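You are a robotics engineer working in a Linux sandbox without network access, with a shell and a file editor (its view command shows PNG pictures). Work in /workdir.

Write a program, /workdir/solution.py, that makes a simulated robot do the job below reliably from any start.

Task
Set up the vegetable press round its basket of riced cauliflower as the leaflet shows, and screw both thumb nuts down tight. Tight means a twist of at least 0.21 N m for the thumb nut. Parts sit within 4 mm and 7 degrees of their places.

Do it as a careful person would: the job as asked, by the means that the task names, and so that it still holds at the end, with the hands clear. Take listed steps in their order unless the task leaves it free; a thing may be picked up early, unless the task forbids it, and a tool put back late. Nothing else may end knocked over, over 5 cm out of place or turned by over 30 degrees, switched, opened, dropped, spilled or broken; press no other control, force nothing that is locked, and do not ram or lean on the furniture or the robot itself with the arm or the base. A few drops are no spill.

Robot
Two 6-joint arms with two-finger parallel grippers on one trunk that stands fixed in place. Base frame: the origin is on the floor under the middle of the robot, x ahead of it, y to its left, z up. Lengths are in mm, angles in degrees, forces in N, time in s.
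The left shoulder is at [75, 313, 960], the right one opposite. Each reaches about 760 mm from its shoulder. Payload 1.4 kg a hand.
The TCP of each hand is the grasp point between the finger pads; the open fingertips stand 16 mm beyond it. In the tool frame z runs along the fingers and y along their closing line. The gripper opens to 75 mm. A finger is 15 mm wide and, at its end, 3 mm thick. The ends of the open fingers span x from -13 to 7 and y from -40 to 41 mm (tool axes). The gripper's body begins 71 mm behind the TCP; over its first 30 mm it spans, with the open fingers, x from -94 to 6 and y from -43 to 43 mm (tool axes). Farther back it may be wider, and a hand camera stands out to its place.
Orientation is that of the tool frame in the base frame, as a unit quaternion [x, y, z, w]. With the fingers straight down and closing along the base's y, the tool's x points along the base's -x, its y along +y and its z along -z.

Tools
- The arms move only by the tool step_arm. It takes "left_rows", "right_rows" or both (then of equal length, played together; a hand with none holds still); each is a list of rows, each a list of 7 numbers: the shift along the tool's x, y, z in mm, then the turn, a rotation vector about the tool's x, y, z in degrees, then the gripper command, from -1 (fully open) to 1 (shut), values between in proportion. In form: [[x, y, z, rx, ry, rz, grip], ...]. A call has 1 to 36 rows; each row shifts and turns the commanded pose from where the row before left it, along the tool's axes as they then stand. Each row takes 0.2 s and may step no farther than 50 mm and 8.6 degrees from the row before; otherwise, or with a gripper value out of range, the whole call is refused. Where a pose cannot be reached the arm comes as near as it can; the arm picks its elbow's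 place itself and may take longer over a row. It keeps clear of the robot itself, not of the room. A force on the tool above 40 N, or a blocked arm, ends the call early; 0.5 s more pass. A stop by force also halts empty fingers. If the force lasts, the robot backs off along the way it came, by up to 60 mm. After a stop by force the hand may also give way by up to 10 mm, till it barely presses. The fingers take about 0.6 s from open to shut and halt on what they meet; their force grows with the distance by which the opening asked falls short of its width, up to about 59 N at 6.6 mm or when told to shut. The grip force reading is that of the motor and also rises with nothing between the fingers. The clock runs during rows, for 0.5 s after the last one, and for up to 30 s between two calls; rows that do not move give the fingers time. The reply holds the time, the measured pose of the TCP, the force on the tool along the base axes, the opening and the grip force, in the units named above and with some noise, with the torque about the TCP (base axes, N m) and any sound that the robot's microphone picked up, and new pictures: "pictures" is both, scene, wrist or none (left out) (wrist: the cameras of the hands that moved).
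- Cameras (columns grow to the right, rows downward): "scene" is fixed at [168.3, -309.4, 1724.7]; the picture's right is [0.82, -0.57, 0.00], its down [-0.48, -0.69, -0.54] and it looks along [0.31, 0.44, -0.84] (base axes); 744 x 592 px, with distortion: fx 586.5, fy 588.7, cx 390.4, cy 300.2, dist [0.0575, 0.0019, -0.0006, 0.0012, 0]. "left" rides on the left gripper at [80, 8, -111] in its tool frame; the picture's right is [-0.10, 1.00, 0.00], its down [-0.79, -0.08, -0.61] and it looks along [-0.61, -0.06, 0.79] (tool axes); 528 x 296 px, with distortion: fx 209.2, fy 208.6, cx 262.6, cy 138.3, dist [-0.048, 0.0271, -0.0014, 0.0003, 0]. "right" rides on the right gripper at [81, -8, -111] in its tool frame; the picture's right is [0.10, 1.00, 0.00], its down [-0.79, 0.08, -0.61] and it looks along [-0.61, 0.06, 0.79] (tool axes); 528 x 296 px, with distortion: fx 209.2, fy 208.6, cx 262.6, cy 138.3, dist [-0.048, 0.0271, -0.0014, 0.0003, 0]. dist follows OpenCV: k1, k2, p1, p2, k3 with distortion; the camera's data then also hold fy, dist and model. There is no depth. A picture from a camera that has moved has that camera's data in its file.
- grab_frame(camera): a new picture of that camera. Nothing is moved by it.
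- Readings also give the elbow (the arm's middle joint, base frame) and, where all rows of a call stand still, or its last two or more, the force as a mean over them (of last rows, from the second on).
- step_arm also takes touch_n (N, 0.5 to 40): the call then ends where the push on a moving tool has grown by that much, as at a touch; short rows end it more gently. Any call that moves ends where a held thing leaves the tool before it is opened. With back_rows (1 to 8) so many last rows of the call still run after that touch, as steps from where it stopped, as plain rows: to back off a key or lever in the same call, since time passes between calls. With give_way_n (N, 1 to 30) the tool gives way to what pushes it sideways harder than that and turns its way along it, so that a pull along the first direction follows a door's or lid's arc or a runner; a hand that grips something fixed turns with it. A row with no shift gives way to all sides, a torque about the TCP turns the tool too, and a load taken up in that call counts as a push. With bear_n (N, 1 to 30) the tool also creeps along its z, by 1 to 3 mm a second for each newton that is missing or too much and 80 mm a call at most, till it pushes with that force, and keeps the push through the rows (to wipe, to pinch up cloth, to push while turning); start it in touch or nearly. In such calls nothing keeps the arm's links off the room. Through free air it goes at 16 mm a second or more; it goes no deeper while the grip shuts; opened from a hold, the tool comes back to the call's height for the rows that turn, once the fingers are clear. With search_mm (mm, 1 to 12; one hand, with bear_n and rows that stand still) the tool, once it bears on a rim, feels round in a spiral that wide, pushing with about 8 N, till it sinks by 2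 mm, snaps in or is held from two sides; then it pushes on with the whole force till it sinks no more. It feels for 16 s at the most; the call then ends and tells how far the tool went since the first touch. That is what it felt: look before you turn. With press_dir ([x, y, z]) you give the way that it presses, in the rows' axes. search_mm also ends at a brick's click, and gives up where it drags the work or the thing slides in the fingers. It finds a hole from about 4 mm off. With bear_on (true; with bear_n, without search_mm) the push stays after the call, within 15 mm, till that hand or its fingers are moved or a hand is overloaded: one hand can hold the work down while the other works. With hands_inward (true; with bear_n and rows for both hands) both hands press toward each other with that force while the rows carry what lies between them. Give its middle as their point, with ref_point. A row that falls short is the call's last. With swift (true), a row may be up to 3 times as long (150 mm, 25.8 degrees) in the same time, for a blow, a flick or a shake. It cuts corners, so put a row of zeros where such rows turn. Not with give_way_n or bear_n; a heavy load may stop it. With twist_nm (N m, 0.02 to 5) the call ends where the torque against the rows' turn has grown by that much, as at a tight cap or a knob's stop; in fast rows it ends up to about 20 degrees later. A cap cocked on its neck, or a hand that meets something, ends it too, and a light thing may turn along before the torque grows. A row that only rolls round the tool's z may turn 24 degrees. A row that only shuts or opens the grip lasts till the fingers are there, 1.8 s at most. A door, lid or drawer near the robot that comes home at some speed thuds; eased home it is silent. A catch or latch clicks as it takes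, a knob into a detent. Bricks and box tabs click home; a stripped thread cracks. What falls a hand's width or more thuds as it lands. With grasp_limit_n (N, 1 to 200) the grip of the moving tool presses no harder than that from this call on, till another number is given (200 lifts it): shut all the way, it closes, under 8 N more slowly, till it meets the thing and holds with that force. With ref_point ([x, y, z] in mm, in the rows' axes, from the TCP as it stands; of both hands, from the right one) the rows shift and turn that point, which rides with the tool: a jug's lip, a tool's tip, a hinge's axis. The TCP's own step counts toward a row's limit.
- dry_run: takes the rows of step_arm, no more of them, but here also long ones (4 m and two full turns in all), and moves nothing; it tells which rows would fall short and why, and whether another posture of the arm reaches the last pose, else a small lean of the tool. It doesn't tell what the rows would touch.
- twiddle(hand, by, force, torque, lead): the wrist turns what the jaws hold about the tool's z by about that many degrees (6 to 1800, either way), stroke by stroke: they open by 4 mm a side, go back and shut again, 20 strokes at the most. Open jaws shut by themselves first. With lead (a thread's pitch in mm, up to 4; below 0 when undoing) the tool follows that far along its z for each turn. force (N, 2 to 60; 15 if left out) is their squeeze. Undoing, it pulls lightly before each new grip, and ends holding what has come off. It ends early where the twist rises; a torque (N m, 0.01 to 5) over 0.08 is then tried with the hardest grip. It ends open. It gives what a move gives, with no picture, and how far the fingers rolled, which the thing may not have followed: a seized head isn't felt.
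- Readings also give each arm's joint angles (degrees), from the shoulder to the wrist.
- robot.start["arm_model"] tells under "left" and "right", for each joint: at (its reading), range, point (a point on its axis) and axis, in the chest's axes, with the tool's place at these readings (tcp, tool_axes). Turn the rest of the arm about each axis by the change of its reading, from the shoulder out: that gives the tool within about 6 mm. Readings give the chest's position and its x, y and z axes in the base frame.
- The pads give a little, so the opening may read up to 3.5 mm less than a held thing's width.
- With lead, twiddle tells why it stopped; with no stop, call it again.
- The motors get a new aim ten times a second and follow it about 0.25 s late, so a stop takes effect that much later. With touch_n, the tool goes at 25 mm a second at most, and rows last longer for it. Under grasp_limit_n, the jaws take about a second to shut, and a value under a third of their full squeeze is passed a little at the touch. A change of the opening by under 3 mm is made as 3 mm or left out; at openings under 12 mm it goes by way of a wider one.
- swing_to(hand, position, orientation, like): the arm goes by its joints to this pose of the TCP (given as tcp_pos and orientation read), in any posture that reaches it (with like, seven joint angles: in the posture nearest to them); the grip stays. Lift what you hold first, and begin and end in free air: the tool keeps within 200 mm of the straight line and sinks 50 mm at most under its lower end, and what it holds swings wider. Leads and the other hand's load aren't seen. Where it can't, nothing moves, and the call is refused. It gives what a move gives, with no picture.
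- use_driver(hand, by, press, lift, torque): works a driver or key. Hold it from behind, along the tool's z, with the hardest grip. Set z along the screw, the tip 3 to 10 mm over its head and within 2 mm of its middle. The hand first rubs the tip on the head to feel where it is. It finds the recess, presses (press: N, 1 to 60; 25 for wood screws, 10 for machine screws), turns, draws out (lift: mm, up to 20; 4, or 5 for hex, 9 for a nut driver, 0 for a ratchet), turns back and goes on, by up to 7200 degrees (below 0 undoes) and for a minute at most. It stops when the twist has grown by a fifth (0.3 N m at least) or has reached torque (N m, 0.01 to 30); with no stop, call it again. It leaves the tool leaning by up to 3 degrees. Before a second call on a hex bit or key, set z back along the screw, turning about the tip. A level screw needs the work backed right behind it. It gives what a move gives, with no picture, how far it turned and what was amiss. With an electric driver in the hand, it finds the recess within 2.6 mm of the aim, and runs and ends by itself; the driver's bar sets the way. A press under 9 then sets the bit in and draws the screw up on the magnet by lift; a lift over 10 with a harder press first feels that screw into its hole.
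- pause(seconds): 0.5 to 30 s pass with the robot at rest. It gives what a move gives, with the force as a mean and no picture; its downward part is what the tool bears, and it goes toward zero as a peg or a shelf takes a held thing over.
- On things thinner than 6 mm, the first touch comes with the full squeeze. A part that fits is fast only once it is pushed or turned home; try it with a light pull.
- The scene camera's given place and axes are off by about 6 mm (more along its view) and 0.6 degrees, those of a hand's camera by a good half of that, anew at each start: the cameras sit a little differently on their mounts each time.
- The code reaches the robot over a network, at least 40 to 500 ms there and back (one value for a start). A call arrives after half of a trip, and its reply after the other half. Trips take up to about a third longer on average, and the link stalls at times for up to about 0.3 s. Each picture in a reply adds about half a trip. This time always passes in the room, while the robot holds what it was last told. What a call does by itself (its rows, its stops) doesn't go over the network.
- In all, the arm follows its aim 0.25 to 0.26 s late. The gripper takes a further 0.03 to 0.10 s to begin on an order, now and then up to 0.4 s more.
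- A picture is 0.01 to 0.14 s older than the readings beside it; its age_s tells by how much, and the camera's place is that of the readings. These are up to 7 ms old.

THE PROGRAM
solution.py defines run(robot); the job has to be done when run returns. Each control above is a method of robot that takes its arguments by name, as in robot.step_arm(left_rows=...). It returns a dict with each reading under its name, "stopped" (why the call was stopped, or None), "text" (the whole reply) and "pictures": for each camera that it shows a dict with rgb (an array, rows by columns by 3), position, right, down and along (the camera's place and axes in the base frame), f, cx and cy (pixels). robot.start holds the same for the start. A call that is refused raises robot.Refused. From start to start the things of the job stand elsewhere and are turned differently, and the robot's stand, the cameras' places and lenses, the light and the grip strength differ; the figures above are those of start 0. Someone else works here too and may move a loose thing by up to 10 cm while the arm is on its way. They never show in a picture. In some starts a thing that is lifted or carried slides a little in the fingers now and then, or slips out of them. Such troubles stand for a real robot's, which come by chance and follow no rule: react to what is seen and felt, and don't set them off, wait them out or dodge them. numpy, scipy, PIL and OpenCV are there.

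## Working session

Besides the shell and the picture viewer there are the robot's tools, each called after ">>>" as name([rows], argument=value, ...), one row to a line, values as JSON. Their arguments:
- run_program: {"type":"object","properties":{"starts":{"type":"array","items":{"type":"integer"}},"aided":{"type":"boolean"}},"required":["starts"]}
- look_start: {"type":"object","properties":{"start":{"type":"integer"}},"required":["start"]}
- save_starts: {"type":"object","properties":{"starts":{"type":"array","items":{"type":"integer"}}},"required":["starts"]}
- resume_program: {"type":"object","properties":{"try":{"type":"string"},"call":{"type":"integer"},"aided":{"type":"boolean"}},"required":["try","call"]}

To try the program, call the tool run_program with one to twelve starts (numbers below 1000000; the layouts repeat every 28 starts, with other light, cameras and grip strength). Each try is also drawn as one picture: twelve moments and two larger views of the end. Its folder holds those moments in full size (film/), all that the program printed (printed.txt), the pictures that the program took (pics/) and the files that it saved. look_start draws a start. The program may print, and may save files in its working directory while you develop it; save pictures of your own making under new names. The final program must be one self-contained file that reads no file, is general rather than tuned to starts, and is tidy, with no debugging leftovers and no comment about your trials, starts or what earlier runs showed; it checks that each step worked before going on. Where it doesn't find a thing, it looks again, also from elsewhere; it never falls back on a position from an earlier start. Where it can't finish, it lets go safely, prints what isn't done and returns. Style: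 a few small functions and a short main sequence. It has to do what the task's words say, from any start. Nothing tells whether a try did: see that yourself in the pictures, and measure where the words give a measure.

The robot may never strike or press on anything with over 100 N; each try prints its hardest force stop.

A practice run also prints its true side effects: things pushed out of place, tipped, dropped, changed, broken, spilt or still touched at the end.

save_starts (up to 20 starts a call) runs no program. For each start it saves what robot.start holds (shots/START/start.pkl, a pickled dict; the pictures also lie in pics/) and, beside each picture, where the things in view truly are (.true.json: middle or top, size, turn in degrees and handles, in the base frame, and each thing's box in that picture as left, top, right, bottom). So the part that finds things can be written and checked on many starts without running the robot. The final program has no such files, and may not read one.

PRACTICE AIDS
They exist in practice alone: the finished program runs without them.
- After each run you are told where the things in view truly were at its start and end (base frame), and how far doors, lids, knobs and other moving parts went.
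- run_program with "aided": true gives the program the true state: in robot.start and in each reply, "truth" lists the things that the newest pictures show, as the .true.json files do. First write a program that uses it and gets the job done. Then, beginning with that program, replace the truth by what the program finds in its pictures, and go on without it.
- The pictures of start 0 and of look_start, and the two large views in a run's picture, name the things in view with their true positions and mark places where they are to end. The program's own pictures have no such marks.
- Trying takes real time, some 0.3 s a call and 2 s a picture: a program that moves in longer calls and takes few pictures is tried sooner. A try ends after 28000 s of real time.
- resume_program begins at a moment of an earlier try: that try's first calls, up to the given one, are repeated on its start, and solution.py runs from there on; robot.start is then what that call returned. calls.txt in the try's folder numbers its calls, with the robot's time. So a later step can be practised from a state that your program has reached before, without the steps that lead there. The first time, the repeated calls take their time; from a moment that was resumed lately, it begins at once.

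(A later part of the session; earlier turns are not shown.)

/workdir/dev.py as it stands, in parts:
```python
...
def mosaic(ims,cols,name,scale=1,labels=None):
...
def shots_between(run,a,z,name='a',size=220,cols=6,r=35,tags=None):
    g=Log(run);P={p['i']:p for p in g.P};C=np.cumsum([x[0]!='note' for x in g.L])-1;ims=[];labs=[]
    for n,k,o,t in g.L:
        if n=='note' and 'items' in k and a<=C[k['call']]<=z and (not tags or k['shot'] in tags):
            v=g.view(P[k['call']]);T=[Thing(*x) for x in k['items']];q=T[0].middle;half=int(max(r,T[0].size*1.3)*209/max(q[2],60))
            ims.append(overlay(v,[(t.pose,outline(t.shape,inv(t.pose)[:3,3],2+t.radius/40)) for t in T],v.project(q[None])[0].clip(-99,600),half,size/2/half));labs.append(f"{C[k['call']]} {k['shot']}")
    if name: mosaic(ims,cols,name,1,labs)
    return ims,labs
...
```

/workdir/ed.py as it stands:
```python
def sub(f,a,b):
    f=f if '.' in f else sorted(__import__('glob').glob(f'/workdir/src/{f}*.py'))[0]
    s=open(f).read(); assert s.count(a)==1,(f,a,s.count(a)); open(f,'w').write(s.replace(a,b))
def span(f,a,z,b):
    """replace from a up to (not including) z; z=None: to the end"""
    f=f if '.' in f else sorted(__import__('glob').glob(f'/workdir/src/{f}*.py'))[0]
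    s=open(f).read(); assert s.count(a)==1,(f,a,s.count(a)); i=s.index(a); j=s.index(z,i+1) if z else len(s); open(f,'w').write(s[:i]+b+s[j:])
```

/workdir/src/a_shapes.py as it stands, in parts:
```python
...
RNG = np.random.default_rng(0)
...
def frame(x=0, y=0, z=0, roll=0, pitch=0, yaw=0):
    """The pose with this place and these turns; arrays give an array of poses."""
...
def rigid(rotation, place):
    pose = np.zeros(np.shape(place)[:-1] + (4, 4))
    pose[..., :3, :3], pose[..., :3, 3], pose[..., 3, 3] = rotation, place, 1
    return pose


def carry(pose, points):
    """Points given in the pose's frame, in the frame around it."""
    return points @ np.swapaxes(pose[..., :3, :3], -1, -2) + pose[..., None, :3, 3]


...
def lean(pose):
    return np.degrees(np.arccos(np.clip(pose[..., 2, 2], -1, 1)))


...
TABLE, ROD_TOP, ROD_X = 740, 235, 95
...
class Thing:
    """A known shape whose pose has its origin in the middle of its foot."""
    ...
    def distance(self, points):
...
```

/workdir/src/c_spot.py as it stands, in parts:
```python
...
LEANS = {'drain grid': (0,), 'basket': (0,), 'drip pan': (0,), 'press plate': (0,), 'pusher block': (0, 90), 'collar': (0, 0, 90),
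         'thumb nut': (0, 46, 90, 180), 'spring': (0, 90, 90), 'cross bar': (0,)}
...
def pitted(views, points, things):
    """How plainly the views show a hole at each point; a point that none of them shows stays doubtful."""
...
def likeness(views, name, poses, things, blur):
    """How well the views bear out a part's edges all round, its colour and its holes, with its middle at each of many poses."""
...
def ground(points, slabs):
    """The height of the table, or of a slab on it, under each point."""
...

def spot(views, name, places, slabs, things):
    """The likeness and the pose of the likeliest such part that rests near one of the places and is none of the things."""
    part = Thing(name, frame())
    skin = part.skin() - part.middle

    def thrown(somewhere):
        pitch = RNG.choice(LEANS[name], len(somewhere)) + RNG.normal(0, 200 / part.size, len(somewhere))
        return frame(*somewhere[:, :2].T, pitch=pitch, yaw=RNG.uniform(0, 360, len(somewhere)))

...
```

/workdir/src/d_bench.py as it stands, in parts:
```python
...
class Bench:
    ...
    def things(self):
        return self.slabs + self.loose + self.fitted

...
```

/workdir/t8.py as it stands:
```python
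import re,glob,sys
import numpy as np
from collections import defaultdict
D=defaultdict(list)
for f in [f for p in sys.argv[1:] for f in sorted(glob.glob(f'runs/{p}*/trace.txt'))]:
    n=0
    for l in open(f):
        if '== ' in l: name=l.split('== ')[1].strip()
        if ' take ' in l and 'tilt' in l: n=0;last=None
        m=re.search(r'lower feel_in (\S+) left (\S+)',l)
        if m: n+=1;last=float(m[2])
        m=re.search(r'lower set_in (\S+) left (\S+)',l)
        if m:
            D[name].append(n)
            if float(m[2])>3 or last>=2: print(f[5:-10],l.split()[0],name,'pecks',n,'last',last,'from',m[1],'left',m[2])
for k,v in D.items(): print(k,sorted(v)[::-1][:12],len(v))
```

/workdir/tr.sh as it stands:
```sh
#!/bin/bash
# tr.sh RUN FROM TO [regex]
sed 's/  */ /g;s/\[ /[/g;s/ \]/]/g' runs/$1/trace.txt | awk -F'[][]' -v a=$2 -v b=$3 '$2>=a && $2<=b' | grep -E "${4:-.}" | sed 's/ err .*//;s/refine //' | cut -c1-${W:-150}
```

>>> run_program(starts=[282,284,289,291,295,296,297,301,305,306,307,318])

```text
start 282: the program ran to its end; ended at 1825 s after 1087 calls; force stops 0; side effects: none; picture: runs/035_start282/film.png
truly, at the start (base frame, mm): press base middle [451.0, 33.0, 857.0], turned -88.0 degrees; drip pan middle [502.0, 382.0, 760.0], turned -88.0 degrees; drain grid middle [298.0, 433.0, 760.0], turned -144.0 degrees; press basket middle [525.0, -257.0, 785.0], turned -88.0 degrees; press plate middle [375.0, -262.0, 765.0], turned -88.0 degrees; pusher block middle [310.0, 261.0, 778.0], turned -148.0 degrees; cross bar middle [492.0, -413.0, 756.0], turned -43.0 degrees; spring middle [575.0, 260.0, 766.0], turned -116.0 degrees; spring collar middle [447.0, 203.0, 752.0], turned 0.0 degrees; spring middle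 [606.0, -225.0, 758.0], turned -9.0 degrees; spring collar middle [483.0, -164.0, 752.0], turned -88.0 degrees; thumb nut middle [396.0, 224.0, 758.0], turned -88.0 degrees; thumb nut middle [410.0, -142.0, 758.0], turned -47.0 degrees; parts board middle [423.0, 325.0, 751.0], turned -88.0 degrees; parts board middle [441.0, -265.0, 751.0], turned -88.0 degrees; press leaflet middle [699.0, 326.0, 873.0], turned -89.0 degrees
truly, at the end (base frame, mm): press base middle [451.0, 33.0, 857.0], turned -88.0 degrees; drip pan middle [450.0, 33.0, 782.0], turned 127.0 degrees; drain grid middle [452.0, 33.0, 785.0], turned 32.0 degrees; press basket middle [451.0, 34.0, 816.0], turned -26.0 degrees; press plate middle [450.0, 33.0, 846.0], turned -26.0 degrees; pusher block middle [451.0, 32.0, 869.0], turned -57.0 degrees; cross bar middle [451.0, 34.0, 908.0], turned 92.0 degrees; spring middle [448.0, 128.0, 935.0], turned -146.0 degrees; spring collar middle [447.0, 129.0, 957.0], turned 62.0 degrees; spring middle [455.0, -62.0, 934.0], turned -1.0 degrees; spring collar middle [455.0, -61.0, 957.0], turned -148.0 degrees; thumb nut middle [447.0, 128.0, 972.0], turned -53.0 degrees; thumb nut middle [455.0, -62.0, 972.0], turned 23.0 degrees; parts board middle [423.0, 325.0, 751.0], turned -88.0 degrees; parts board middle [441.0, -265.0, 751.0], turned -88.0 degrees
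[1086] done

start 284: the program ran to its end; ended at 1986 s after 1100 calls; force stops 0; side effects: none; picture: runs/035_start284/film.png
truly, at the start (base frame, mm): press base middle [442.0, 77.0, 857.0], turned -159.0 degrees; drip pan middle [540.0, 431.0, 760.0], turned -86.0 degrees; drain grid middle [325.0, 455.0, 760.0], turned 107.0 degrees; press basket middle [676.0, -193.0, 783.0], turned -58.0 degrees; press plate middle [438.0, -217.0, 765.0], turned -86.0 degrees; pusher block middle [373.0, 296.0, 778.0], turned -145.0 degrees; cross bar middle [568.0, -347.0, 757.0], turned -82.0 degrees; spring middle [552.0, 306.0, 766.0], turned -91.0 degrees; spring collar middle [387.0, 225.0, 750.0], turned 57.0 degrees; spring middle [678.0, -56.0, 758.0], turned -51.0 degrees; spring collar middle [415.0, -109.0, 752.0], turned 179.0 degrees; thumb nut middle [441.0, 269.0, 758.0], turned -86.0 degrees; thumb nut middle [483.0, -87.0, 758.0], turned 100.0 degrees; parts board middle [464.0, 371.0, 751.0], turned -86.0 degrees; parts board middle [503.0, -218.0, 751.0], turned -86.0 degrees
truly, at the end (base frame, mm): press base middle [442.0, 77.0, 857.0], turned -159.0 degrees; drip pan middle [442.0, 77.0, 782.0], turned -6.0 degrees; drain grid middle [443.0, 78.0, 785.0], turned 80.0 degrees; press basket middle [444.0, 78.0, 816.0], turned 9.0 degrees; press plate middle [442.0, 78.0, 846.0], turned 53.0 degrees; pusher block middle [442.0, 77.0, 869.0], turned -133.0 degrees; cross bar middle [442.0, 76.0, 908.0], turned 21.0 degrees; spring middle [532.0, 110.0, 935.0], turned -48.0 degrees; spring collar middle [531.0, 111.0, 957.0], turned 113.0 degrees; spring middle [354.0, 43.0, 934.0], turned -35.0 degrees; spring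 collar middle [354.0, 43.0, 957.0], turned -180.0 degrees; thumb nut middle [531.0, 111.0, 972.0], turned -142.0 degrees; thumb nut middle [354.0, 43.0, 972.0], turned -140.0 degrees; parts board middle [464.0, 371.0, 751.0], turned -86.0 degrees; parts board middle [503.0, -218.0, 751.0], turned -86.0 degrees
[1099] done

start 289: the program did not end by itself; ended at 133 s after 63 calls; force stops 0; side effects: none; picture: runs/035_start289/film.png
truly, at the start (base frame, mm): press base middle [391.0, 120.0, 857.0], turned -173.0 degrees; drip pan middle [500.0, 450.0, 760.0], turned -95.0 degrees; drain grid middle [304.0, 496.0, 760.0], turned 85.0 degrees; press basket middle [528.0, -185.0, 785.0], turned 43.0 degrees; press plate middle [310.0, -178.0, 765.0], turned -94.0 degrees; pusher block middle [269.0, 327.0, 778.0], turned 37.0 degrees; cross bar middle [310.0, -354.0, 755.0], turned 76.0 degrees; spring middle [522.0, 323.0, 766.0], turned 127.0 degrees; spring collar middle [452.0, 298.0, 752.0], turned -95.0 degrees; spring middle [482.0, -66.0, 766.0], turned 36.0 degrees; spring collar middle [413.0, -50.0, 750.0], turned -121.0 degrees; thumb nut middle [378.0, 304.0, 758.0], turned -95.0 degrees; thumb nut middle [214.0, -54.0, 751.0], turned -151.0 degrees; parts board middle [374.0, -188.0, 751.0], turned -94.0 degrees; parts board middle [416.0, 401.0, 751.0], turned -95.0 degrees
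truly, at the end (base frame, mm): press base middle [391.0, 120.0, 857.0], turned -173.0 degrees; drip pan middle [500.0, 450.0, 760.0], turned -95.0 degrees; drain grid middle [304.0, 496.0, 760.0], turned 85.0 degrees; press basket middle [528.0, -185.0, 785.0], turned 43.0 degrees; press plate middle [310.0, -178.0, 765.0], turned -94.0 degrees; pusher block middle [293.0, 390.0, 778.0], turned 39.0 degrees; cross bar middle [310.0, -354.0, 755.0], turned 76.0 degrees; spring middle [522.0, 323.0, 766.0], turned 127.0 degrees; spring collar middle [452.0, 298.0, 752.0], turned -95.0 degrees; spring middle [482.0, -66.0, 766.0], turned 36.0 degrees; spring collar middle [413.0, -50.0, 750.0], turned -121.0 degrees; thumb nut middle [378.0, 304.0, 758.0], turned -95.0 degrees; thumb nut middle [214.0, -54.0, 751.0], turned -151.0 degrees; parts board middle [374.0, -188.0, 751.0], turned -94.0 degrees; parts board middle [416.0, 401.0, 751.0], turned -95.0 degrees

start 291: the program ran to its end; ended at 2682 s after 1366 calls; force stops 0; side effects: none; picture: runs/035_start291/film.png
truly, at the start (base frame, mm): press base middle [431.0, 91.0, 857.0], turned -78.0 degrees; drip pan middle [473.0, 450.0, 760.0], turned -83.0 degrees; drain grid middle [271.0, 442.0, 760.0], turned -1.0 degrees; press basket middle [561.0, -183.0, 785.0], turned -85.0 degrees; press plate middle [412.0, -197.0, 765.0], turned -85.0 degrees; pusher block middle [302.0, 279.0, 778.0], turned -83.0 degrees; cross bar middle [446.0, -323.0, 757.0], turned 166.0 degrees; spring middle [580.0, 318.0, 758.0], turned 118.0 degrees; spring collar middle [446.0, 284.0, 752.0], turned 165.0 degrees; spring middle [656.0, -101.0, 758.0], turned 10.0 degrees; spring collar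 middle [512.0, -64.0, 752.0], turned 14.0 degrees; thumb nut middle [382.0, 283.0, 758.0], turned -83.0 degrees; thumb nut middle [373.0, -95.0, 758.0], turned -153.0 degrees; parts board middle [477.0, -196.0, 751.0], turned -85.0 degrees; parts board middle [400.0, 386.0, 751.0], turned -83.0 degrees
truly, at the end (base frame, mm): press base middle [431.0, 91.0, 857.0], turned -78.0 degrees; drip pan middle [430.0, 91.0, 782.0], turned 102.0 degrees; drain grid middle [430.0, 91.0, 785.0], turned -44.0 degrees; press basket middle [431.0, 91.0, 816.0], turned -33.0 degrees; press plate middle [430.0, 91.0, 846.0], turned -17.0 degrees; pusher block middle [429.0, 91.0, 869.0], turned 17.0 degrees; cross bar middle [432.0, 91.0, 908.0], turned -78.0 degrees; spring middle [411.0, 184.0, 935.0], turned 112.0 degrees; spring collar middle [411.0, 184.0, 957.0], turned 116.0 degrees; spring middle [451.0, -1.0, 934.0], turned 39.0 degrees; spring collar middle [450.0, -1.0, 957.0], turned -51.0 degrees; thumb nut middle [411.0, 184.0, 972.0], turned -18.0 degrees; thumb nut middle [450.0, -2.0, 972.0], turned -46.0 degrees; parts board middle [400.0, 386.0, 751.0], turned -83.0 degrees; parts board middle [477.0, -196.0, 751.0], turned -85.0 degrees
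[1365] done

start 295: the program ran to its end; ended at 1832 s after 976 calls; force stops 0; side effects: none; picture: runs/035_start295/film.png
truly, at the start (base frame, mm): press base middle [316.0, 175.0, 857.0], turned -1.0 degrees; drip pan middle [453.0, 538.0, 760.0], turned -88.0 degrees; drain grid middle [254.0, 551.0, 760.0], turned 94.0 degrees; press basket middle [575.0, -124.0, 782.0], turned -166.0 degrees; press plate middle [325.0, -119.0, 765.0], turned -89.0 degrees; pusher block middle [233.0, 390.0, 778.0], turned -25.0 degrees; cross bar middle [392.0, -222.0, 757.0], turned 1.0 degrees; spring middle [481.0, 406.0, 766.0], turned 149.0 degrees; spring collar middle [414.0, 353.0, 752.0], turned -180.0 degrees; spring middle [573.0, -9.0, 748.0], turned 95.0 degrees; spring collar middle [330.0, 16.0, 750.0], turned -140.0 degrees; thumb nut middle [366.0, 358.0, 758.0], turned -168.0 degrees; thumb nut middle [234.0, -7.0, 758.0], turned 61.0 degrees; parts board middle [374.0, 481.0, 751.0], turned -88.0 degrees; parts board middle [390.0, -122.0, 751.0], turned -89.0 degrees; press leaflet middle [684.0, 448.0, 873.0], turned -89.0 degrees
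truly, at the end (base frame, mm): press base middle [316.0, 175.0, 857.0], turned -1.0 degrees; drip pan middle [316.0, 176.0, 782.0], turned 169.0 degrees; drain grid middle [315.0, 177.0, 785.0], turned -151.0 degrees; press basket middle [316.0, 177.0, 816.0], turned -115.0 degrees; press plate middle [315.0, 176.0, 846.0], turned -110.0 degrees; pusher block middle [316.0, 177.0, 869.0], turned -142.0 degrees; cross bar middle [317.0, 176.0, 908.0], turned -1.0 degrees; spring middle [412.0, 174.0, 934.0], turned 153.0 degrees; spring collar middle [410.0, 173.0, 957.0], turned 147.0 degrees; spring middle [222.0, 179.0, 935.0], turned 93.0 degrees; spring collar middle [222.0, 178.0, 957.0], turned -153.0 degrees; thumb nut middle [221.0, 178.0, 972.0], turned -122.0 degrees; thumb nut middle [411.0, 173.0, 972.0], turned 124.0 degrees; parts board middle [374.0, 481.0, 751.0], turned -88.0 degrees; parts board middle [390.0, -122.0, 751.0], turned -89.0 degrees
[975] done

start 296: the program did not end by itself; ended at 122 s after 64 calls; force stops 0; side effects: none; picture: runs/035_start296/film.png
truly, at the start (base frame, mm): press base middle [467.0, -149.0, 857.0], turned 152.0 degrees; drip pan middle [730.0, 68.0, 760.0], turned -128.0 degrees; drain grid middle [601.0, 170.0, 760.0], turned -128.0 degrees; press basket middle [344.0, -484.0, 785.0], turned 176.0 degrees; press plate middle [221.0, -346.0, 765.0], turned -128.0 degrees; pusher block middle [471.0, 109.0, 778.0], turned 16.0 degrees; cross bar middle [179.0, -536.0, 753.0], turned 133.0 degrees; spring middle [656.0, -50.0, 766.0], turned -44.0 degrees; spring collar middle [612.0, -67.0, 752.0], turned 143.0 degrees; spring middle [444.0, -324.0, 758.0], turned -101.0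 degrees; spring collar middle [320.0, -303.0, 752.0], turned 67.0 degrees; thumb nut middle [560.0, 2.0, 758.0], turned -35.0 degrees; thumb nut middle [264.0, -221.0, 758.0], turned -111.0 degrees; parts board middle [269.0, -390.0, 751.0], turned -128.0 degrees
truly, at the end (base frame, mm): press base middle [467.0, -149.0, 857.0], turned 152.0 degrees; drip pan middle [730.0, 68.0, 760.0], turned -128.0 degrees; drain grid middle [601.0, 170.0, 760.0], turned -128.0 degrees; press basket middle [344.0, -484.0, 785.0], turned 176.0 degrees; press plate middle [221.0, -346.0, 765.0], turned -128.0 degrees; pusher block middle [471.0, 109.0, 778.0], turned 16.0 degrees; cross bar middle [179.0, -536.0, 753.0], turned 133.0 degrees; spring middle [656.0, -50.0, 766.0], turned -44.0 degrees; spring collar middle [612.0, -67.0, 752.0], turned 143.0 degrees; spring middle [444.0, -324.0, 758.0], turned -101.0 degrees; spring collar middle [320.0, -303.0, 752.0], turned 67.0 degrees; thumb nut middle [560.0, 2.0, 758.0], turned -35.0 degrees; thumb nut middle [264.0, -221.0, 758.0], turned -111.0 degrees; parts board middle [269.0, -390.0, 751.0], turned -128.0 degrees

start 297: the program ran to its end; ended at 2520 s after 1543 calls; force stops 0; side effects: none; picture: runs/035_start297/film.png
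truly, at the start (base frame, mm): press base middle [500.0, 121.0, 857.0], turned 159.0 degrees; drip pan middle [616.0, 442.0, 760.0], turned -96.0 degrees; drain grid middle [409.0, 486.0, 760.0], turned 157.0 degrees; press basket middle [627.0, -231.0, 785.0], turned 168.0 degrees; press plate middle [418.0, -179.0, 765.0], turned -99.0 degrees; pusher block middle [411.0, 314.0, 778.0], turned -96.0 degrees; cross bar middle [431.0, -344.0, 755.0], turned -41.0 degrees; spring middle [667.0, 309.0, 766.0], turned -113.0 degrees; spring collar middle [578.0, 263.0, 752.0], turned 108.0 degrees; spring middle [577.0, -123.0, 766.0], turned 99.0 degrees; spring collar middle [424.0, -82.0, 752.0], turned 127.0 degrees; thumb nut middle [497.0, 254.0, 754.0], turned -9.0 degrees; thumb nut middle [317.0, -44.0, 750.0], turned -121.0 degrees; parts board middle [481.0, -194.0, 751.0], turned -99.0 degrees; parts board middle [531.0, 396.0, 751.0], turned -96.0 degrees
truly, at the end (base frame, mm): press base middle [500.0, 120.0, 857.0], turned 159.0 degrees; drip pan middle [500.0, 120.0, 782.0], turned 172.0 degrees; drain grid middle [499.0, 119.0, 785.0], turned 153.0 degrees; press basket middle [500.0, 119.0, 816.0], turned -159.0 degrees; press plate middle [501.0, 120.0, 846.0], turned -20.0 degrees; pusher block middle [500.0, 121.0, 869.0], turned -120.0 degrees; cross bar middle [500.0, 120.0, 908.0], turned -21.0 degrees; spring middle [588.0, 86.0, 935.0], turned -141.0 degrees; spring collar middle [412.0, 154.0, 957.0], turned 126.0 degrees; spring middle [412.0, 154.0, 934.0], turned 135.0 degrees; spring collar middle [589.0, 86.0, 957.0], turned -111.0 degrees; thumb nut middle [589.0, 87.0, 972.0], turned 26.0 degrees; thumb nut middle [412.0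, 154.0, 972.0], turned 74.0 degrees; parts board middle [481.0, -194.0, 751.0], turned -99.0 degrees; parts board middle [531.0, 396.0, 751.0], turned -96.0 degrees
[507] Trying again: the spring is no longer where it was.
[1542] done

start 301: the program ran to its end; ended at 2198 s after 1089 calls; force stops 0; side effects: none; picture: runs/035_start301/film.png
truly, at the start (base frame, mm): press base middle [446.0, 108.0, 857.0], turned 14.0 degrees; drip pan middle [509.0, 453.0, 760.0], turned -88.0 degrees; drain grid middle [309.0, 542.0, 759.0], turned -11.0 degrees; press basket middle [612.0, -188.0, 784.0], turned 109.0 degrees; press plate middle [382.0, -190.0, 765.0], turned -88.0 degrees; pusher block middle [285.0, 312.0, 778.0], turned -85.0 degrees; cross bar middle [539.0, -325.0, 757.0], turned 178.0 degrees; spring middle [569.0, 343.0, 766.0], turned 144.0 degrees; spring collar middle [463.0, 302.0, 752.0], turned -32.0 degrees; spring middle [633.0, -97.0, 758.0], turned 49.0 degrees; spring collar middle [426.0, -91.0, 752.0], turned -64.0 degrees; thumb nut middle [403.0, 295.0, 758.0], turned -88.0 degrees; thumb nut middle [320.0, -99.0, 758.0], turned -43.0 degrees; parts board middle [447.0, -194.0, 751.0], turned -88.0 degrees; parts board middle [431.0, 396.0, 751.0], turned -88.0 degrees
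truly, at the end (base frame, mm): press base middle [446.0, 108.0, 857.0], turned 14.0 degrees; drip pan middle [445.0, 108.0, 782.0], turned -21.0 degrees; drain grid middle [446.0, 108.0, 785.0], turned 23.0 degrees; press basket middle [447.0, 109.0, 816.0], turned 176.0 degrees; press plate middle [446.0, 110.0, 846.0], turned -79.0 degrees; pusher block middle [447.0, 110.0, 869.0], turned -74.0 degrees; cross bar middle [447.0, 108.0, 908.0], turned -166.0 degrees; spring middle [538.0, 131.0, 935.0], turned 119.0 degrees; spring collar middle [538.0, 131.0, 957.0], turned -73.0 degrees; spring middle [354.0, 85.0, 934.0], turned 82.0 degrees; spring collar middle [354.0, 84.0, 957.0], turned -18.0 degrees; thumb nut middle [538.0, 132.0, 972.0], turned -37.0 degrees; thumb nut middle [354.0, 85.0, 972.0], turned 53.0 degrees; parts board middle [431.0, 396.0, 751.0], turned -88.0 degrees; parts board middle [447.0, -194.0, 751.0], turned -88.0 degrees
[1088] done

start 305: the program ran to its end; ended at 2307 s after 1117 calls; force stops 0; side effects: none; picture: runs/035_start305/film.png
truly, at the start (base frame, mm): press base middle [433.0, 54.0, 857.0], turned -94.0 degrees; drip pan middle [531.0, 410.0, 760.0], turned -96.0 degrees; drain grid middle [353.0, 511.0, 760.0], turned 18.0 degrees; press basket middle [495.0, -237.0, 785.0], turned -122.0 degrees; press plate middle [318.0, -211.0, 765.0], turned -96.0 degrees; pusher block middle [306.0, 372.0, 778.0], turned -87.0 degrees; cross bar middle [331.0, -361.0, 756.0], turned 162.0 degrees; spring middle [616.0, 284.0, 748.0], turned -5.0 degrees; spring collar middle [494.0, 257.0, 752.0], turned 118.0 degrees; spring middle [580.0, -112.0, 758.0], turned 27.0 degrees; spring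 collar middle [302.0, -85.0, 752.0], turned -63.0 degrees; thumb nut middle [400.0, 223.0, 754.0], turned -28.0 degrees; thumb nut middle [247.0, -106.0, 758.0], turned 74.0 degrees; parts board middle [382.0, -223.0, 751.0], turned -96.0 degrees; parts board middle [445.0, 364.0, 751.0], turned -96.0 degrees
truly, at the end (base frame, mm): press base middle [433.0, 54.0, 857.0], turned -94.0 degrees; drip pan middle [432.0, 53.0, 782.0], turned 84.0 degrees; drain grid middle [433.0, 53.0, 785.0], turned -59.0 degrees; press basket middle [433.0, 54.0, 816.0], turned -39.0 degrees; press plate middle [431.0, 54.0, 846.0], turned 174.0 degrees; pusher block middle [431.0, 54.0, 869.0], turned -20.0 degrees; cross bar middle [432.0, 54.0, 908.0], turned -94.0 degrees; spring middle [441.0, 148.0, 934.0], turned 91.0 degrees; spring collar middle [440.0, 148.0, 957.0], turned 84.0 degrees; spring middle [425.0, -41.0, 935.0], turned 33.0 degrees; spring collar middle [425.0, -42.0, 957.0], turned -47.0 degrees; thumb nut middle [426.0, -41.0, 972.0], turned 30.0 degrees; thumb nut middle [440.0, 148.0, 972.0], turned 98.0 degrees; parts board middle [382.0, -223.0, 751.0], turned -96.0 degrees; parts board middle [445.0, 364.0, 751.0], turned -96.0 degrees
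[1116] done

start 306: the program ran to its end; ended at 1816 s after 965 calls; force stops 0; side effects: none; picture: runs/035_start306/film.png
truly, at the start (base frame, mm): press base middle [411.0, 99.0, 857.0], turned 9.0 degrees; drip pan middle [517.0, 433.0, 760.0], turned -89.0 degrees; drain grid middle [303.0, 461.0, 760.0], turned -155.0 degrees; press basket middle [589.0, -254.0, 785.0], turned 100.0 degrees; press plate middle [383.0, -209.0, 765.0], turned -89.0 degrees; pusher block middle [330.0, 280.0, 778.0], turned -89.0 degrees; cross bar middle [413.0, -357.0, 755.0], turned -3.0 degrees; spring middle [538.0, 323.0, 766.0], turned -151.0 degrees; spring collar middle [485.0, 278.0, 752.0], turned -89.0 degrees; spring middle [543.0, -81.0, 766.0], turned 51.0 degrees; spring collar middle [398.0, -70.0, 749.0], turned 110.0 degrees; thumb nut middle [395.0, 262.0, 758.0], turned 129.0 degrees; thumb nut middle [340.0, -81.0, 758.0], turned 153.0 degrees; parts board middle [438.0, 377.0, 751.0], turned -89.0 degrees; parts board middle [448.0, -213.0, 751.0], turned -89.0 degrees
truly, at the end (base frame, mm): press base middle [411.0, 99.0, 857.0], turned 9.0 degrees; drip pan middle [411.0, 100.0, 782.0], turned -31.0 degrees; drain grid middle [412.0, 99.0, 785.0], turned 98.0 degrees; press basket middle [411.0, 99.0, 816.0], turned 142.0 degrees; press plate middle [412.0, 100.0, 846.0], turned 43.0 degrees; pusher block middle [412.0, 100.0, 869.0], turned 124.0 degrees; cross bar middle [411.0, 100.0, 908.0], turned 9.0 degrees; spring middle [505.0, 115.0, 935.0], turned -171.0 degrees; spring collar middle [318.0, 84.0, 957.0], turned -55.0 degrees; spring middle [318.0, 84.0, 934.0], turned 61.0 degrees; spring collar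 middle [505.0, 114.0, 957.0], turned 65.0 degrees; thumb nut middle [505.0, 115.0, 972.0], turned 175.0 degrees; thumb nut middle [317.0, 84.0, 972.0], turned -42.0 degrees; parts board middle [438.0, 377.0, 751.0], turned -89.0 degrees; parts board middle [448.0, -213.0, 751.0], turned -89.0 degrees
[964] done

start 307: the program did not end by itself; ended at 156 s after 63 calls; force stops 0; side effects: none; picture: runs/035_start307/film.png
truly, at the start (base frame, mm): press base middle [402.0, 58.0, 857.0], turned -85.0 degrees; drip pan middle [451.0, 418.0, 760.0], turned -87.0 degrees; drain grid middle [256.0, 501.0, 759.0], turned -122.0 degrees; press basket middle [562.0, -211.0, 785.0], turned 117.0 degrees; press plate middle [344.0, -229.0, 765.0], turned -87.0 degrees; pusher block middle [259.0, 352.0, 778.0], turned -35.0 degrees; cross bar middle [439.0, -328.0, 757.0], turned 4.0 degrees; spring middle [533.0, 288.0, 766.0], turned 67.0 degrees; spring collar middle [425.0, 261.0, 752.0], turned -87.0 degrees; spring middle [518.0, -124.0, 766.0], turned -87.0 degrees; spring collar middle [248.0, -94.0, 749.0], turned -65.0 degrees; thumb nut middle [252.0, 198.0, 754.0], turned -15.0 degrees; thumb nut middle [319.0, -135.0, 758.0], turned -69.0 degrees; parts board middle [375.0, 359.0, 751.0], turned -87.0 degrees; parts board middle [410.0, -230.0, 751.0], turned -87.0 degrees; press leaflet middle [672.0, 368.0, 873.0], turned -85.0 degrees
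truly, at the end (base frame, mm): press base middle [402.0, 58.0, 857.0], turned -85.0 degrees; drip pan middle [451.0, 418.0, 760.0], turned -87.0 degrees; drain grid middle [256.0, 501.0, 759.0], turned -122.0 degrees; press basket middle [562.0, -211.0, 785.0], turned 117.0 degrees; press plate middle [344.0, -229.0, 765.0], turned -87.0 degrees; pusher block middle [259.0, 352.0, 778.0], turned -35.0 degrees; cross bar middle [439.0, -328.0, 757.0], turned 4.0 degrees; spring middle [533.0, 288.0, 766.0], turned 67.0 degrees; spring collar middle [425.0, 261.0, 752.0], turned -87.0 degrees; spring collar middle [248.0, -94.0, 749.0], turned -65.0 degrees; thumb nut middle [252.0, 198.0, 754.0], turned -15.0 degrees; thumb nut middle [319.0, -135.0, 758.0], turned -69.0 degrees; parts board middle [410.0, -230.0, 751.0], turned -87.0 degrees; parts board middle [375.0, 359.0, 751.0], turned -87.0 degrees

start 318: the program ran to its end; ended at 1997 s after 1095 calls; force stops 0; side effects: none; picture: runs/035_start318/film.png
truly, at the start (base frame, mm): press base middle [328.0, 186.0, 857.0], turned 167.0 degrees; drip pan middle [391.0, 536.0, 760.0], turned -85.0 degrees; drain grid middle [181.0, 504.0, 760.0], turned -116.0 degrees; press basket middle [500.0, -183.0, 785.0], turned 128.0 degrees; press plate middle [304.0, -137.0, 765.0], turned -88.0 degrees; pusher block middle [215.0, 370.0, 778.0], turned -85.0 degrees; cross bar middle [293.0, -235.0, 757.0], turned -3.0 degrees; spring middle [447.0, 357.0, 766.0], turned 77.0 degrees; spring collar middle [388.0, 385.0, 752.0], turned 134.0 degrees; spring middle [620.0, -47.0, 758.0], turned -124.0 degrees; spring collar middle [297.0, -13.0, 752.0], turned 30.0 degrees;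 thumb nut middle [309.0, 349.0, 758.0], turned 125.0 degrees; thumb nut middle [215.0, -15.0, 758.0], turned -162.0 degrees; parts board middle [369.0, -140.0, 751.0], turned -88.0 degrees; parts board middle [316.0, 474.0, 751.0], turned -85.0 degrees
truly, at the end (base frame, mm): press base middle [328.0, 186.0, 857.0], turned 167.0 degrees; drip pan middle [327.0, 187.0, 782.0], turned 156.0 degrees; drain grid middle [328.0, 186.0, 785.0], turned -131.0 degrees; press basket middle [329.0, 186.0, 816.0], turned -80.0 degrees; press plate middle [329.0, 184.0, 846.0], turned -54.0 degrees; pusher block middle [329.0, 184.0, 869.0], turned -27.0 degrees; cross bar middle [327.0, 186.0, 908.0], turned -13.0 degrees; spring middle [419.0, 164.0, 935.0], turned 66.0 degrees; spring collar middle [420.0, 164.0, 957.0], turned 74.0 degrees; spring middle [236.0, 208.0, 934.0], turned -73.0 degrees; spring collar middle [236.0, 207.0, 957.0], turned 66.0 degrees; thumb nut middle [420.0, 165.0, 972.0], turned 154.0 degrees; thumb nut middle [235.0, 208.0, 972.0], turned -85.0 degrees; parts board middle [316.0, 474.0, 751.0], turned -85.0 degrees; parts board middle [369.0, -140.0, 751.0], turned -88.0 degrees
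[514] Trying again: the collar has slipped out of the fingers.
[1094] done
```

```bash
cd /workdir; for s in 289 296 307; do ls -la runs/035_start$s | tail -n +4 | awk '{print $5,$8,$9}' | tr '\n' ';'; echo; tail -5 runs/035_start$s/printed.txt; tail -3 runs/035_start$s/trace.txt; tail -2 runs/035_start$s/calls.txt | cut -c1-200; done; dmesg 2>/dev/null | tail -5; cat /sys/fs/cgroup/memory.events /sys/fs/cgroup/memory.max /sys/fs/cgroup/memory.peak 2>/dev/null; free -m; df -h /tmp | tail -1; ls -la /tmp/*.pkl
```

```text
1196 1970 calls.txt;4096 09:08 film;1313162 1970 film.png;4096 09:01 pics;0 08:57 printed.txt;87840 08:57 solution.py;613 09:07 trace.txt;
[63]    spot thumb nut 30 13614 0.76 [210. -60. 750.] 2
[63]    spot spring 30 13614 0.55 [522. 314. 766.] 1
[63]    spot spring 30 13614 0.45 [477. -74. 767.] 7
62 132.1 s step_arm
63 133.0 s step_arm
1211 1970 calls.txt;4096 09:01 film;1303776 1970 film.png;4096 09:01 pics;0 08:57 printed.txt;87840 08:57 solution.py;57 08:59 trace.txt;
[64]    spot drain grid 30 12031 0.85 [608. 168. 760.] 2
63 121.5 s step_arm
64 122.3 s step_arm
1204 1970 calls.txt;4096 09:02 film;1378417 1970 film.png;4096 08:59 pics;0 08:57 printed.txt;87840 08:57 solution.py;112 09:02 trace.txt;
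[63]    spot drain grid 30 13497 0.68 [258. 499. 759.] 5
[63]    spot basket 30 13497 0.5 [ 557. -214.  787.] 2
62 154.5 s step_arm
63 155.6 s step_arm
               total        used        free      shared  buff/cache   available
Mem:            3984         374        3298          13         549        3609
Swap:              0           0           0
/dev/vda        252G  7.2G   74G   9% /
-rw-r--r-- 1 agent agent    120307 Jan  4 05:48 /tmp/b1_0.pkl
-rw-r--r-- 1 agent agent    120311 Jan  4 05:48 /tmp/b1_1.pkl
-rw-r--r-- 1 agent agent    151153 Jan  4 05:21 /tmp/b3_0.pkl
-rw-r--r-- 1 agent agent    151198 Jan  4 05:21 /tmp/b3_1.pkl
-rw-r--r-- 1 agent agent     42673 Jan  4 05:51 /tmp/b9_0.pkl
-rw-r--r-- 1 agent agent     42753 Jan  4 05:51 /tmp/b9_1.pkl
-rw-r--r-- 1 agent agent  11900491 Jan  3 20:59 /tmp/cal13.pkl
-rw-r--r-- 1 agent agent  19046150 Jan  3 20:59 /tmp/cal2.pkl
-rw-r--r-- 1 agent agent  19045008 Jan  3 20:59 /tmp/cal20.pkl
-rw-r--r-- 1 agent agent   8571049 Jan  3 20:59 /tmp/cal7.pkl
-rw-r--r-- 1 agent agent   6317483 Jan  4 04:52 /tmp/px0.pkl
-rw-r--r-- 1 agent agent   6198443 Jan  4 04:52 /tmp/px1.pkl
-rw-r--r-- 1 agent agent 126988349 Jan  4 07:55 /tmp/vol0.pkl
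-rw-r--r-- 1 agent agent 107451895 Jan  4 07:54 /tmp/vol1.pkl
-rw-r--r-- 1 agent agent     70361 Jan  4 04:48 /tmp/w0.pkl
-rw-r--r-- 1 agent agent     67520 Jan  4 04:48 /tmp/w1.pkl
```

```bash
cd /workdir && cat > /tmp/e.py <<'E'
from ed import *
span('c_sp','def spot(',None,'''def in_batches(function, values):
    return np.concatenate([function(batch) for batch in np.array_split(values, 1 + len(values) // 2500)])


def spot(views, name, places, slabs, things):
    """The likeness and the pose of the likeliest such part that rests near one of the places and is none of the things."""
    part = Thing(name, frame())
    skin = part.skin() - part.middle

    def thrown(somewhere):
        pitch = RNG.choice(LEANS[name], len(somewhere)) + RNG.normal(0, 200 / part.size, len(somewhere))
        return frame(*somewhere[:, :2].T, pitch=pitch, yaw=RNG.uniform(0, 360, len(somewhere)))

    def drop_and_rate(poses):
        points = carry(np.float32(poses), np.float32(skin))
        floors = ground(points, slabs)
        lifts = (floors - points[..., 2]).max(1)
        poses[:, 2, 3] += lifts * (abs(lifts) > 1.5)
        askew = abs(lean(poses)[:, None] - LEANS[name]).min(1) - 500 / part.size * (np.ptp(floors, 1) > 0)
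        free = np.min([thing.distance(poses[:, :3, 3] + [0, 0, 3]) for thing in things], 0) > 5.5
        free &= cdist(poses[:, :3, 3], [thing.middle for thing in things]).min(1) > 15
        return np.where(free, likeness(views, name, poses, things, blur) - (askew - 3).clip(0, 20) / part.size / 10, -9)

    if name == 'cross bar':
        holes = np.repeat(places * [1, 1, 0], 8, 0) + RNG.uniform([-4, -4, TABLE + 16], [4, 4, TABLE + 30], (8 * len(places), 3))
        holes = holes[np.argsort(-in_batches(lambda batch: pitted(views, batch, things), holes))[:200]]
        poses = thrown(np.repeat(holes, 150, 0)) @ frame(ROD_X)
    else:
        poses = thrown(np.repeat(places, len(LEANS[name]), 0))
    for blur, count in zip(np.geomspace(2 + min(part.size, 70) / 25, 1, 9), (300, 100, 60, 40, 30, 20, 20, 10, 10)):
        scores = in_batches(drop_and_rate, poses)
        ranked = poses[np.argsort(-scores)]
        kinds = np.c_[ranked[:, :2, 3] / 25, ranked[:, :3, 2] * 1.2].round()
        best = ranked[np.sort(np.unique(kinds, axis=0, return_index=True)[1])[:count]]
        parents = np.resize(best, (int(300 * count ** .5), 4, 4))
        nudges = frame(*RNG.normal(0, blur * np.r_[1.2, 1.2, .5, np.array([35, 35, 70]) / part.size], (len(parents), 6)).T)
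        children = rigid((nudges @ parents)[:, :3, :3], (nudges + parents)[:, :3, 3])
        poses = np.concatenate([best, children, thrown(children[:10 * count, :3, 3])])
    return scores.max(), best[0] @ frame(z=-part.height / 2)
''')
E
python3 /tmp/e.py; python3 m3.py | tail -10; python3 t8.py 034 035; for r in runs/035*/; do echo $r $(grep -c " take .*tilt" $r/trace.txt) $(grep -c "spot .* 20 " $r/trace.txt) $(grep CK $r/trace.txt | awk '{print $3}'); done
```

```text
cal rss 213 peak 247 traced [103, 133] 1.1
drain grid 0.87 rss 298 peak 302 traced [153, 181] 5.7
basket 0.58 rss 299 peak 302 traced [153, 172] 5.8
drip pan 0.71 rss 299 peak 309 traced [153, 183] 6.2
press plate 0.85 rss 299 peak 309 traced [154, 171] 5.8
pusher block 0.84 rss 299 peak 309 traced [154, 171] 6.3
collar 0.95 rss 299 peak 309 traced [154, 174] 8.8
thumb nut 0.75 rss 299 peak 309 traced [154, 176] 10.4
spring 0.56 rss 299 peak 309 traced [155, 175] 8.9
cross bar 0.58 rss 300 peak 309 traced [155, 181] 23.7
034_start283 [519] spring pecks 1 last 0.5 from 31.9 left 23.2
034_start294 [556] pusher block pecks 1 last 0.1 from 15.1 left 7.9
034_start298 [511] spring pecks 1 last -2.3 from 45.7 left 36.9
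035_start282 [455] spring pecks 2 last -1.3 from 46.7 left 36.1
035_start291 [630] cross bar pecks 25 last 6.3 from 58.2 left 55.0
035_start291 [733] spring pecks 1 last -2.1 from 45.9 left 21.3
035_start297 [429] cross bar pecks 1 last 0.2 from 46.2 left 23.1
drip pan [1, 1, 1, 1, 1, 1, 1, 1, 1, 1, 1, 1] 17
drain grid [1, 1, 1, 1, 1, 1, 1, 1, 1, 1, 1, 1] 17
basket [2, 1, 1, 1, 1, 1, 1, 1, 1, 1, 1, 1] 17
press plate [2, 2, 1, 1, 1, 1, 1, 1, 1, 1, 1, 1] 17
pusher block [1, 1, 1, 1, 1, 1, 1, 1, 1, 1, 1, 1] 17
cross bar [25, 3, 2, 1, 1, 1, 1, 1, 1, 1, 1, 1] 16
spring [6, 2, 2, 2, 1, 1, 1, 1, 1, 1, 1, 1] 31
collar [20, 2, 1, 1, 1, 1, 1, 1, 1, 1, 1, 1] 31
thumb nut [9, 3, 2, 2, 2, 2, 2, 2, 2, 2, 2, 1] 30
runs/035_start282/ 12 0 68 112 152 201 254 298 354 462 543 631
runs/035_start284/ 12 0 73 123 162 217 264 308 374 477 561 659
runs/035_start289/ 0 0
runs/035_start291/ 12 0 72 119 160 213 263 306 637 740 839 926
runs/035_start295/ 13 0 76 111 148 199 243 278 349 486 565 642
runs/035_start296/ 0 0
runs/035_start297/ 15 0 78 124 183 248 315 357 436 574 902 984
runs/035_start301/ 12 0 68 110 153 201 254 296 354 474 561 670
runs/035_start305/ 13 0 72 109 145 206 250 286 362 475 560 721
runs/035_start306/ 12 0 67 105 144 187 235 273 327 429 516 597
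runs/035_start307/ 0 0
runs/035_start318/ 14 0 68 110 155 211 258 298 379 497 622 715
```

```bash
cd /workdir && W=110 ./tr.sh 035_start291 306 640 | grep -v "spot\|inspect" | sed 's/lower feel_in//'; W=110 ./tr.sh 035_start297 574 905 | grep -v "spot\|inspect"| sed 's/lower feel_in//' | awk 'NR<32'; grep -A1 survey runs/035_start29[17]/trace.txt | sed 's/  */ /g' | grep -v CK
```

```text
[306] sits_at 0.53 [0.39 0.61] d [-1.1 -0. -1.8] [-1.2 -0.2 0.] lean 1.2
[306] CK 306 pusher block
[306] == cross bar
[311] take cross bar right tilt 50 [449. -333. 757.] 1
[314] take 0.59 [0.63 0.51 0.55] d [0.5 1.2 -0.7] [-1.2 -0. -0.] lean 0.2
[322] width 35.5 [0.7 0. -0.6]
[326] align 0.6 [0.59 0.55] d [0.7 -0.5 0.1] [0.5 0.1 0.3] lean 1.7
[331] align 0.55 [0.52 0.52] d [2.2 -0.4 -1.8] [0.1 1.2 -1.8] lean 1.4
[345]  10.1 left 8.0 5 calls [1.5 0.3 7.7] [439.9 82.3 973.7]
[355]  12.9 left 7.6 4 calls [0.1 0.3 7.2] [436.8 82.3 973.2]
[366]  11.8 left 8.3 4 calls [-0.5 1. 8.4] [437.4 81.7 974.4]
[378]  7.9 left 7.9 3 calls [0.8 -0.2 7.7] [439.6 79.4 973.7]
[392]  13.1 left 7.3 5 calls [0.6 0.4 8.2] [438.5 84.1 974.3]
[405]  12.2 left 9.3 6 calls [0.2 0.9 15.4] [438.2 81.2 981.5]
[412]  11.5 left 8.2 4 calls [0.7 0.4 7.9] [436.8 79.6 973.9]
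[425]  13.8 left 8.7 4 calls [0.4 1.4 7.6] [436. 84.9 973.6]
[432]  12.4 left 8.0 4 calls [0.2 0.3 8.2] [440.7 81. 974.2]
[442]  11.4 left 5.7 6 calls [-0.3 1.3 5.1] [439.9 84.5 971.1]
[456]  12.1 left 6.8 5 calls [-1.3 2.3 7.3] [433.5 83.3 973.4]
[472]  13.5 left 6.3 7 calls [0.1 1.6 5.9] [436. 81.4 971.9]
[486]  10.5 left 8.5 5 calls [0.6 -0.1 8.] [442.5 81.5 974.]
[498]  9.6 left 8.6 3 calls [1.1 0.3 7.6] [438.6 83.4 973.6]
[516]  14.1 left 5.2 9 calls [0.4 0.1 5.2] [441.4 83. 971.2]
[530]  10.8 left 8.1 5 calls [0.1 1.4 8.7] [437.4 87.5 974.8]
[542]  10.4 left 9.3 3 calls [-0.9 -0.4 8.7] [436.7 77.1 974.8]
[555]  12.7 left 9.0 4 calls [-0.8 0.8 8.1] [433.8 80.8 974.1]
[566]  11.3 left 7.2 4 calls [1. 1.7 8.2] [440.2 80. 974.3]
[577]  12.5 left 8.4 4 calls [2. 2.5 8.6] [438. 85.1 974.7]
[585]  11.5 left 7.5 5 calls [1.6 1.5 7.1] [436.3 83.1 973.1]
[598]  11.0 left 8.1 4 calls [-1.5 -0.4 7.7] [435.4 76.2 973.7]
[605]  12.6 left 8.3 4 calls [0.8 0.6 8.8] [439.1 78.2 974.8]
[614]  12.7 left 7.1 4 calls [0.3 1.7 6.9] [440.8 87. 972.9]
[624]  6.7 left 6.3 3 calls [4.3 2. 5.7] [439.8 79.9 971.7]
[630] lower set_in 58.2 left 55.0 4 calls [-0.1 1.6 55.5] [439.5 81.6 970.6]
[637] sits_at 0.62 [0.57 0.62] d [0.6 0.4 -0.8] [1.4 -0.2 -0.3] lean 1.4
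[637] CK 637 cross bar
[637] == spring
[574] sits_at 0.36 [0.42 0.27] d [-0.4 -0.5 -0.7] [-1.4 1.6 0.] lean 2.1
[574] CK 574 spring
[574] == collar
[579] take collar left tilt 45 [428. -87. 753.] 3
[583] take 0.39 [0.35 0.33 0.39] d [-1.4 -1.1 -0.9] [-0.3 0.1 -0.] lean 2.4
[591] width 21.2 [-0.6 0. 0.2]
[595] align 0.28 [0.14 0.39] d [-0.2 0.1 0.1] [-0. -0. -0.] lean 6.4
[603] align 0.29 [0.18 0.32] d [0.1 0.2 0.1] [-0.1 -0.2 0.] lean 6.4
[610] align 0.3 [0.19 0.32] d [0.3 -0. 0.1] [-0. -0.1 0.] lean 0.3
[616]  12.0 left 11.9 3 calls [-0.1 -0.2 11.7] [594.3 79.7 977.7]
[623]  12.3 left 11.9 3 calls [-0.9 0.1 12.2] [593.8 81.2 978.2]
[632]  11.9 left 11.8 3 calls [-2.8 0.9 12.1] [593.3 80.5 978.]
[637]  12.3 left 11.5 3 calls [0. 0.6 11.9] [597.6 79.3 978.]
[643]  12.5 left 11.2 4 calls [-0.1 0.1 12.2] [595.4 77.7 978.2]
[652]  11.9 left 11.4 3 calls [3. -0.4 11.4] [599.6 80.2 977.5]
[665]  12.5 left 10.7 4 calls [2.1 -0.5 11.4] [597. 80.5 977.5]
[670]  11.4 left 10.6 3 calls [-0.9 1.6 10.7] [589.9 80.4 976.7]
[677]  12.3 left 10.7 4 calls [1.4 -1.3 11.4] [594. 76.4 977.4]
[683]  11.1 left 10.2 3 calls [-0. 0. 10.7] [591.6 79.1 976.7]
[689]  11.6 left 10.9 3 calls [2. -0.1 11.3] [597.3 82.4 977.4]
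[696]  11.5 left 11.5 3 calls [-1.4 -0. 11.2] [591.6 83. 977.2]
[707]  11.3 left 11.2 3 calls [1.1 -0.4 11.] [596.1 82.2 977.]
[720]  14.8 left 10.8 4 calls [0.3 0.1 13.7] [593.1 78.8 979.7]
[732]  11.3 left 11.1 3 calls [-2.3 1.9 13.8] [592.7 81.2 979.7]
[743]  11.6 left 11.0 3 calls [3. -0.6 7.3] [599.6 77.6 973.4]
[755]  10.9 left 10.4 3 calls [0.9 -0.5 10.6] [595.4 78.5 976.6]
[765]  11.3 left 10.6 3 calls [0.4 -0.2 11.7] [593.7 83.2 977.7]
[778]  12.6 left 9.4 4 calls [1.4 -0.3 10.6] [592.5 76.8 976.6]
[785]  11.2 left -1.1 2 calls [2.1 -1.9 -1.1] [598.1 74.7 965.]
[789] lower set_in 11.4 left -5.3 4 calls [1.1 -2. -6.8] [599.2 72.8 946.7]
[790] ! ['heard: thud']
runs/035_start291/trace.txt-[72] [-0.6 -0.2 0.1 -2.6 -4.5 2.5 -1. 2.2 0.7 0.4 -1. 0. 1.4 -0.1 -0.1 0.3 0.3 0.1 -0.1] [-0.6 -0.1 0.2 -0.4 -0.1 -3.1 0.9 -2.2 -2. 0.1 -1.5 -0. -0.8 -1.3 4.1 -0.4 0.2 0.1 -0.3]
--
runs/035_start297/trace.txt-[78] [ 0. -0.7 -0.7 -4.7 -2.8 -0.3 -11.6 1.6 -2. 0. -0.5 -0. -0.4 -0.9 0.4 -0.1 0.2 0.1 -0.8] [ -0.6 -0. 0.4 2.3 -0.1 -0.4 11.6 -1.6 -1.1 -0.1 -1.4 -0. 2.1 2. -10. -0.2 0.1 -0. 0.2]
```

```bash
cd /workdir && cat > t0.py <<'E'
from dev import *
a,l=shots_between('035_start297',592,611,None,size=230,r=40);b,m=shots_between('035_start291',323,332,None,size=460)
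mosaic(a,6,'b',1,l);mosaic([x[90:370] for x in b],3,'c',1,m)
A,B=cv2.imread('v/b.png'),cv2.imread('v/c.png');cv2.imwrite('v/a.png',np.vstack([A,B]))
E
python3 t0.py; grep "^\[\(595\|603\|610\)\].*align" runs/035_start297/trace.txt | sed 's/.*err//';  grep "^\[\(326\|331\)\].*align" runs/035_start291/trace.txt | sed 's/.*err//'
```

```text
 [-0.3  0.2  0.2] [ 0.1 -0.4 -0.1]
 [-0.2  0.3  0.1] [-0.4 -0.   0. ]
 [-0.3  0.2 -0. ] [-0.6 -0.6 -0.1]
 [ 0.5 -0.2 -0.4] [0. 0. 0.]
 [ 0.3 -0.2  0.3] [0. 0. 0.]
```

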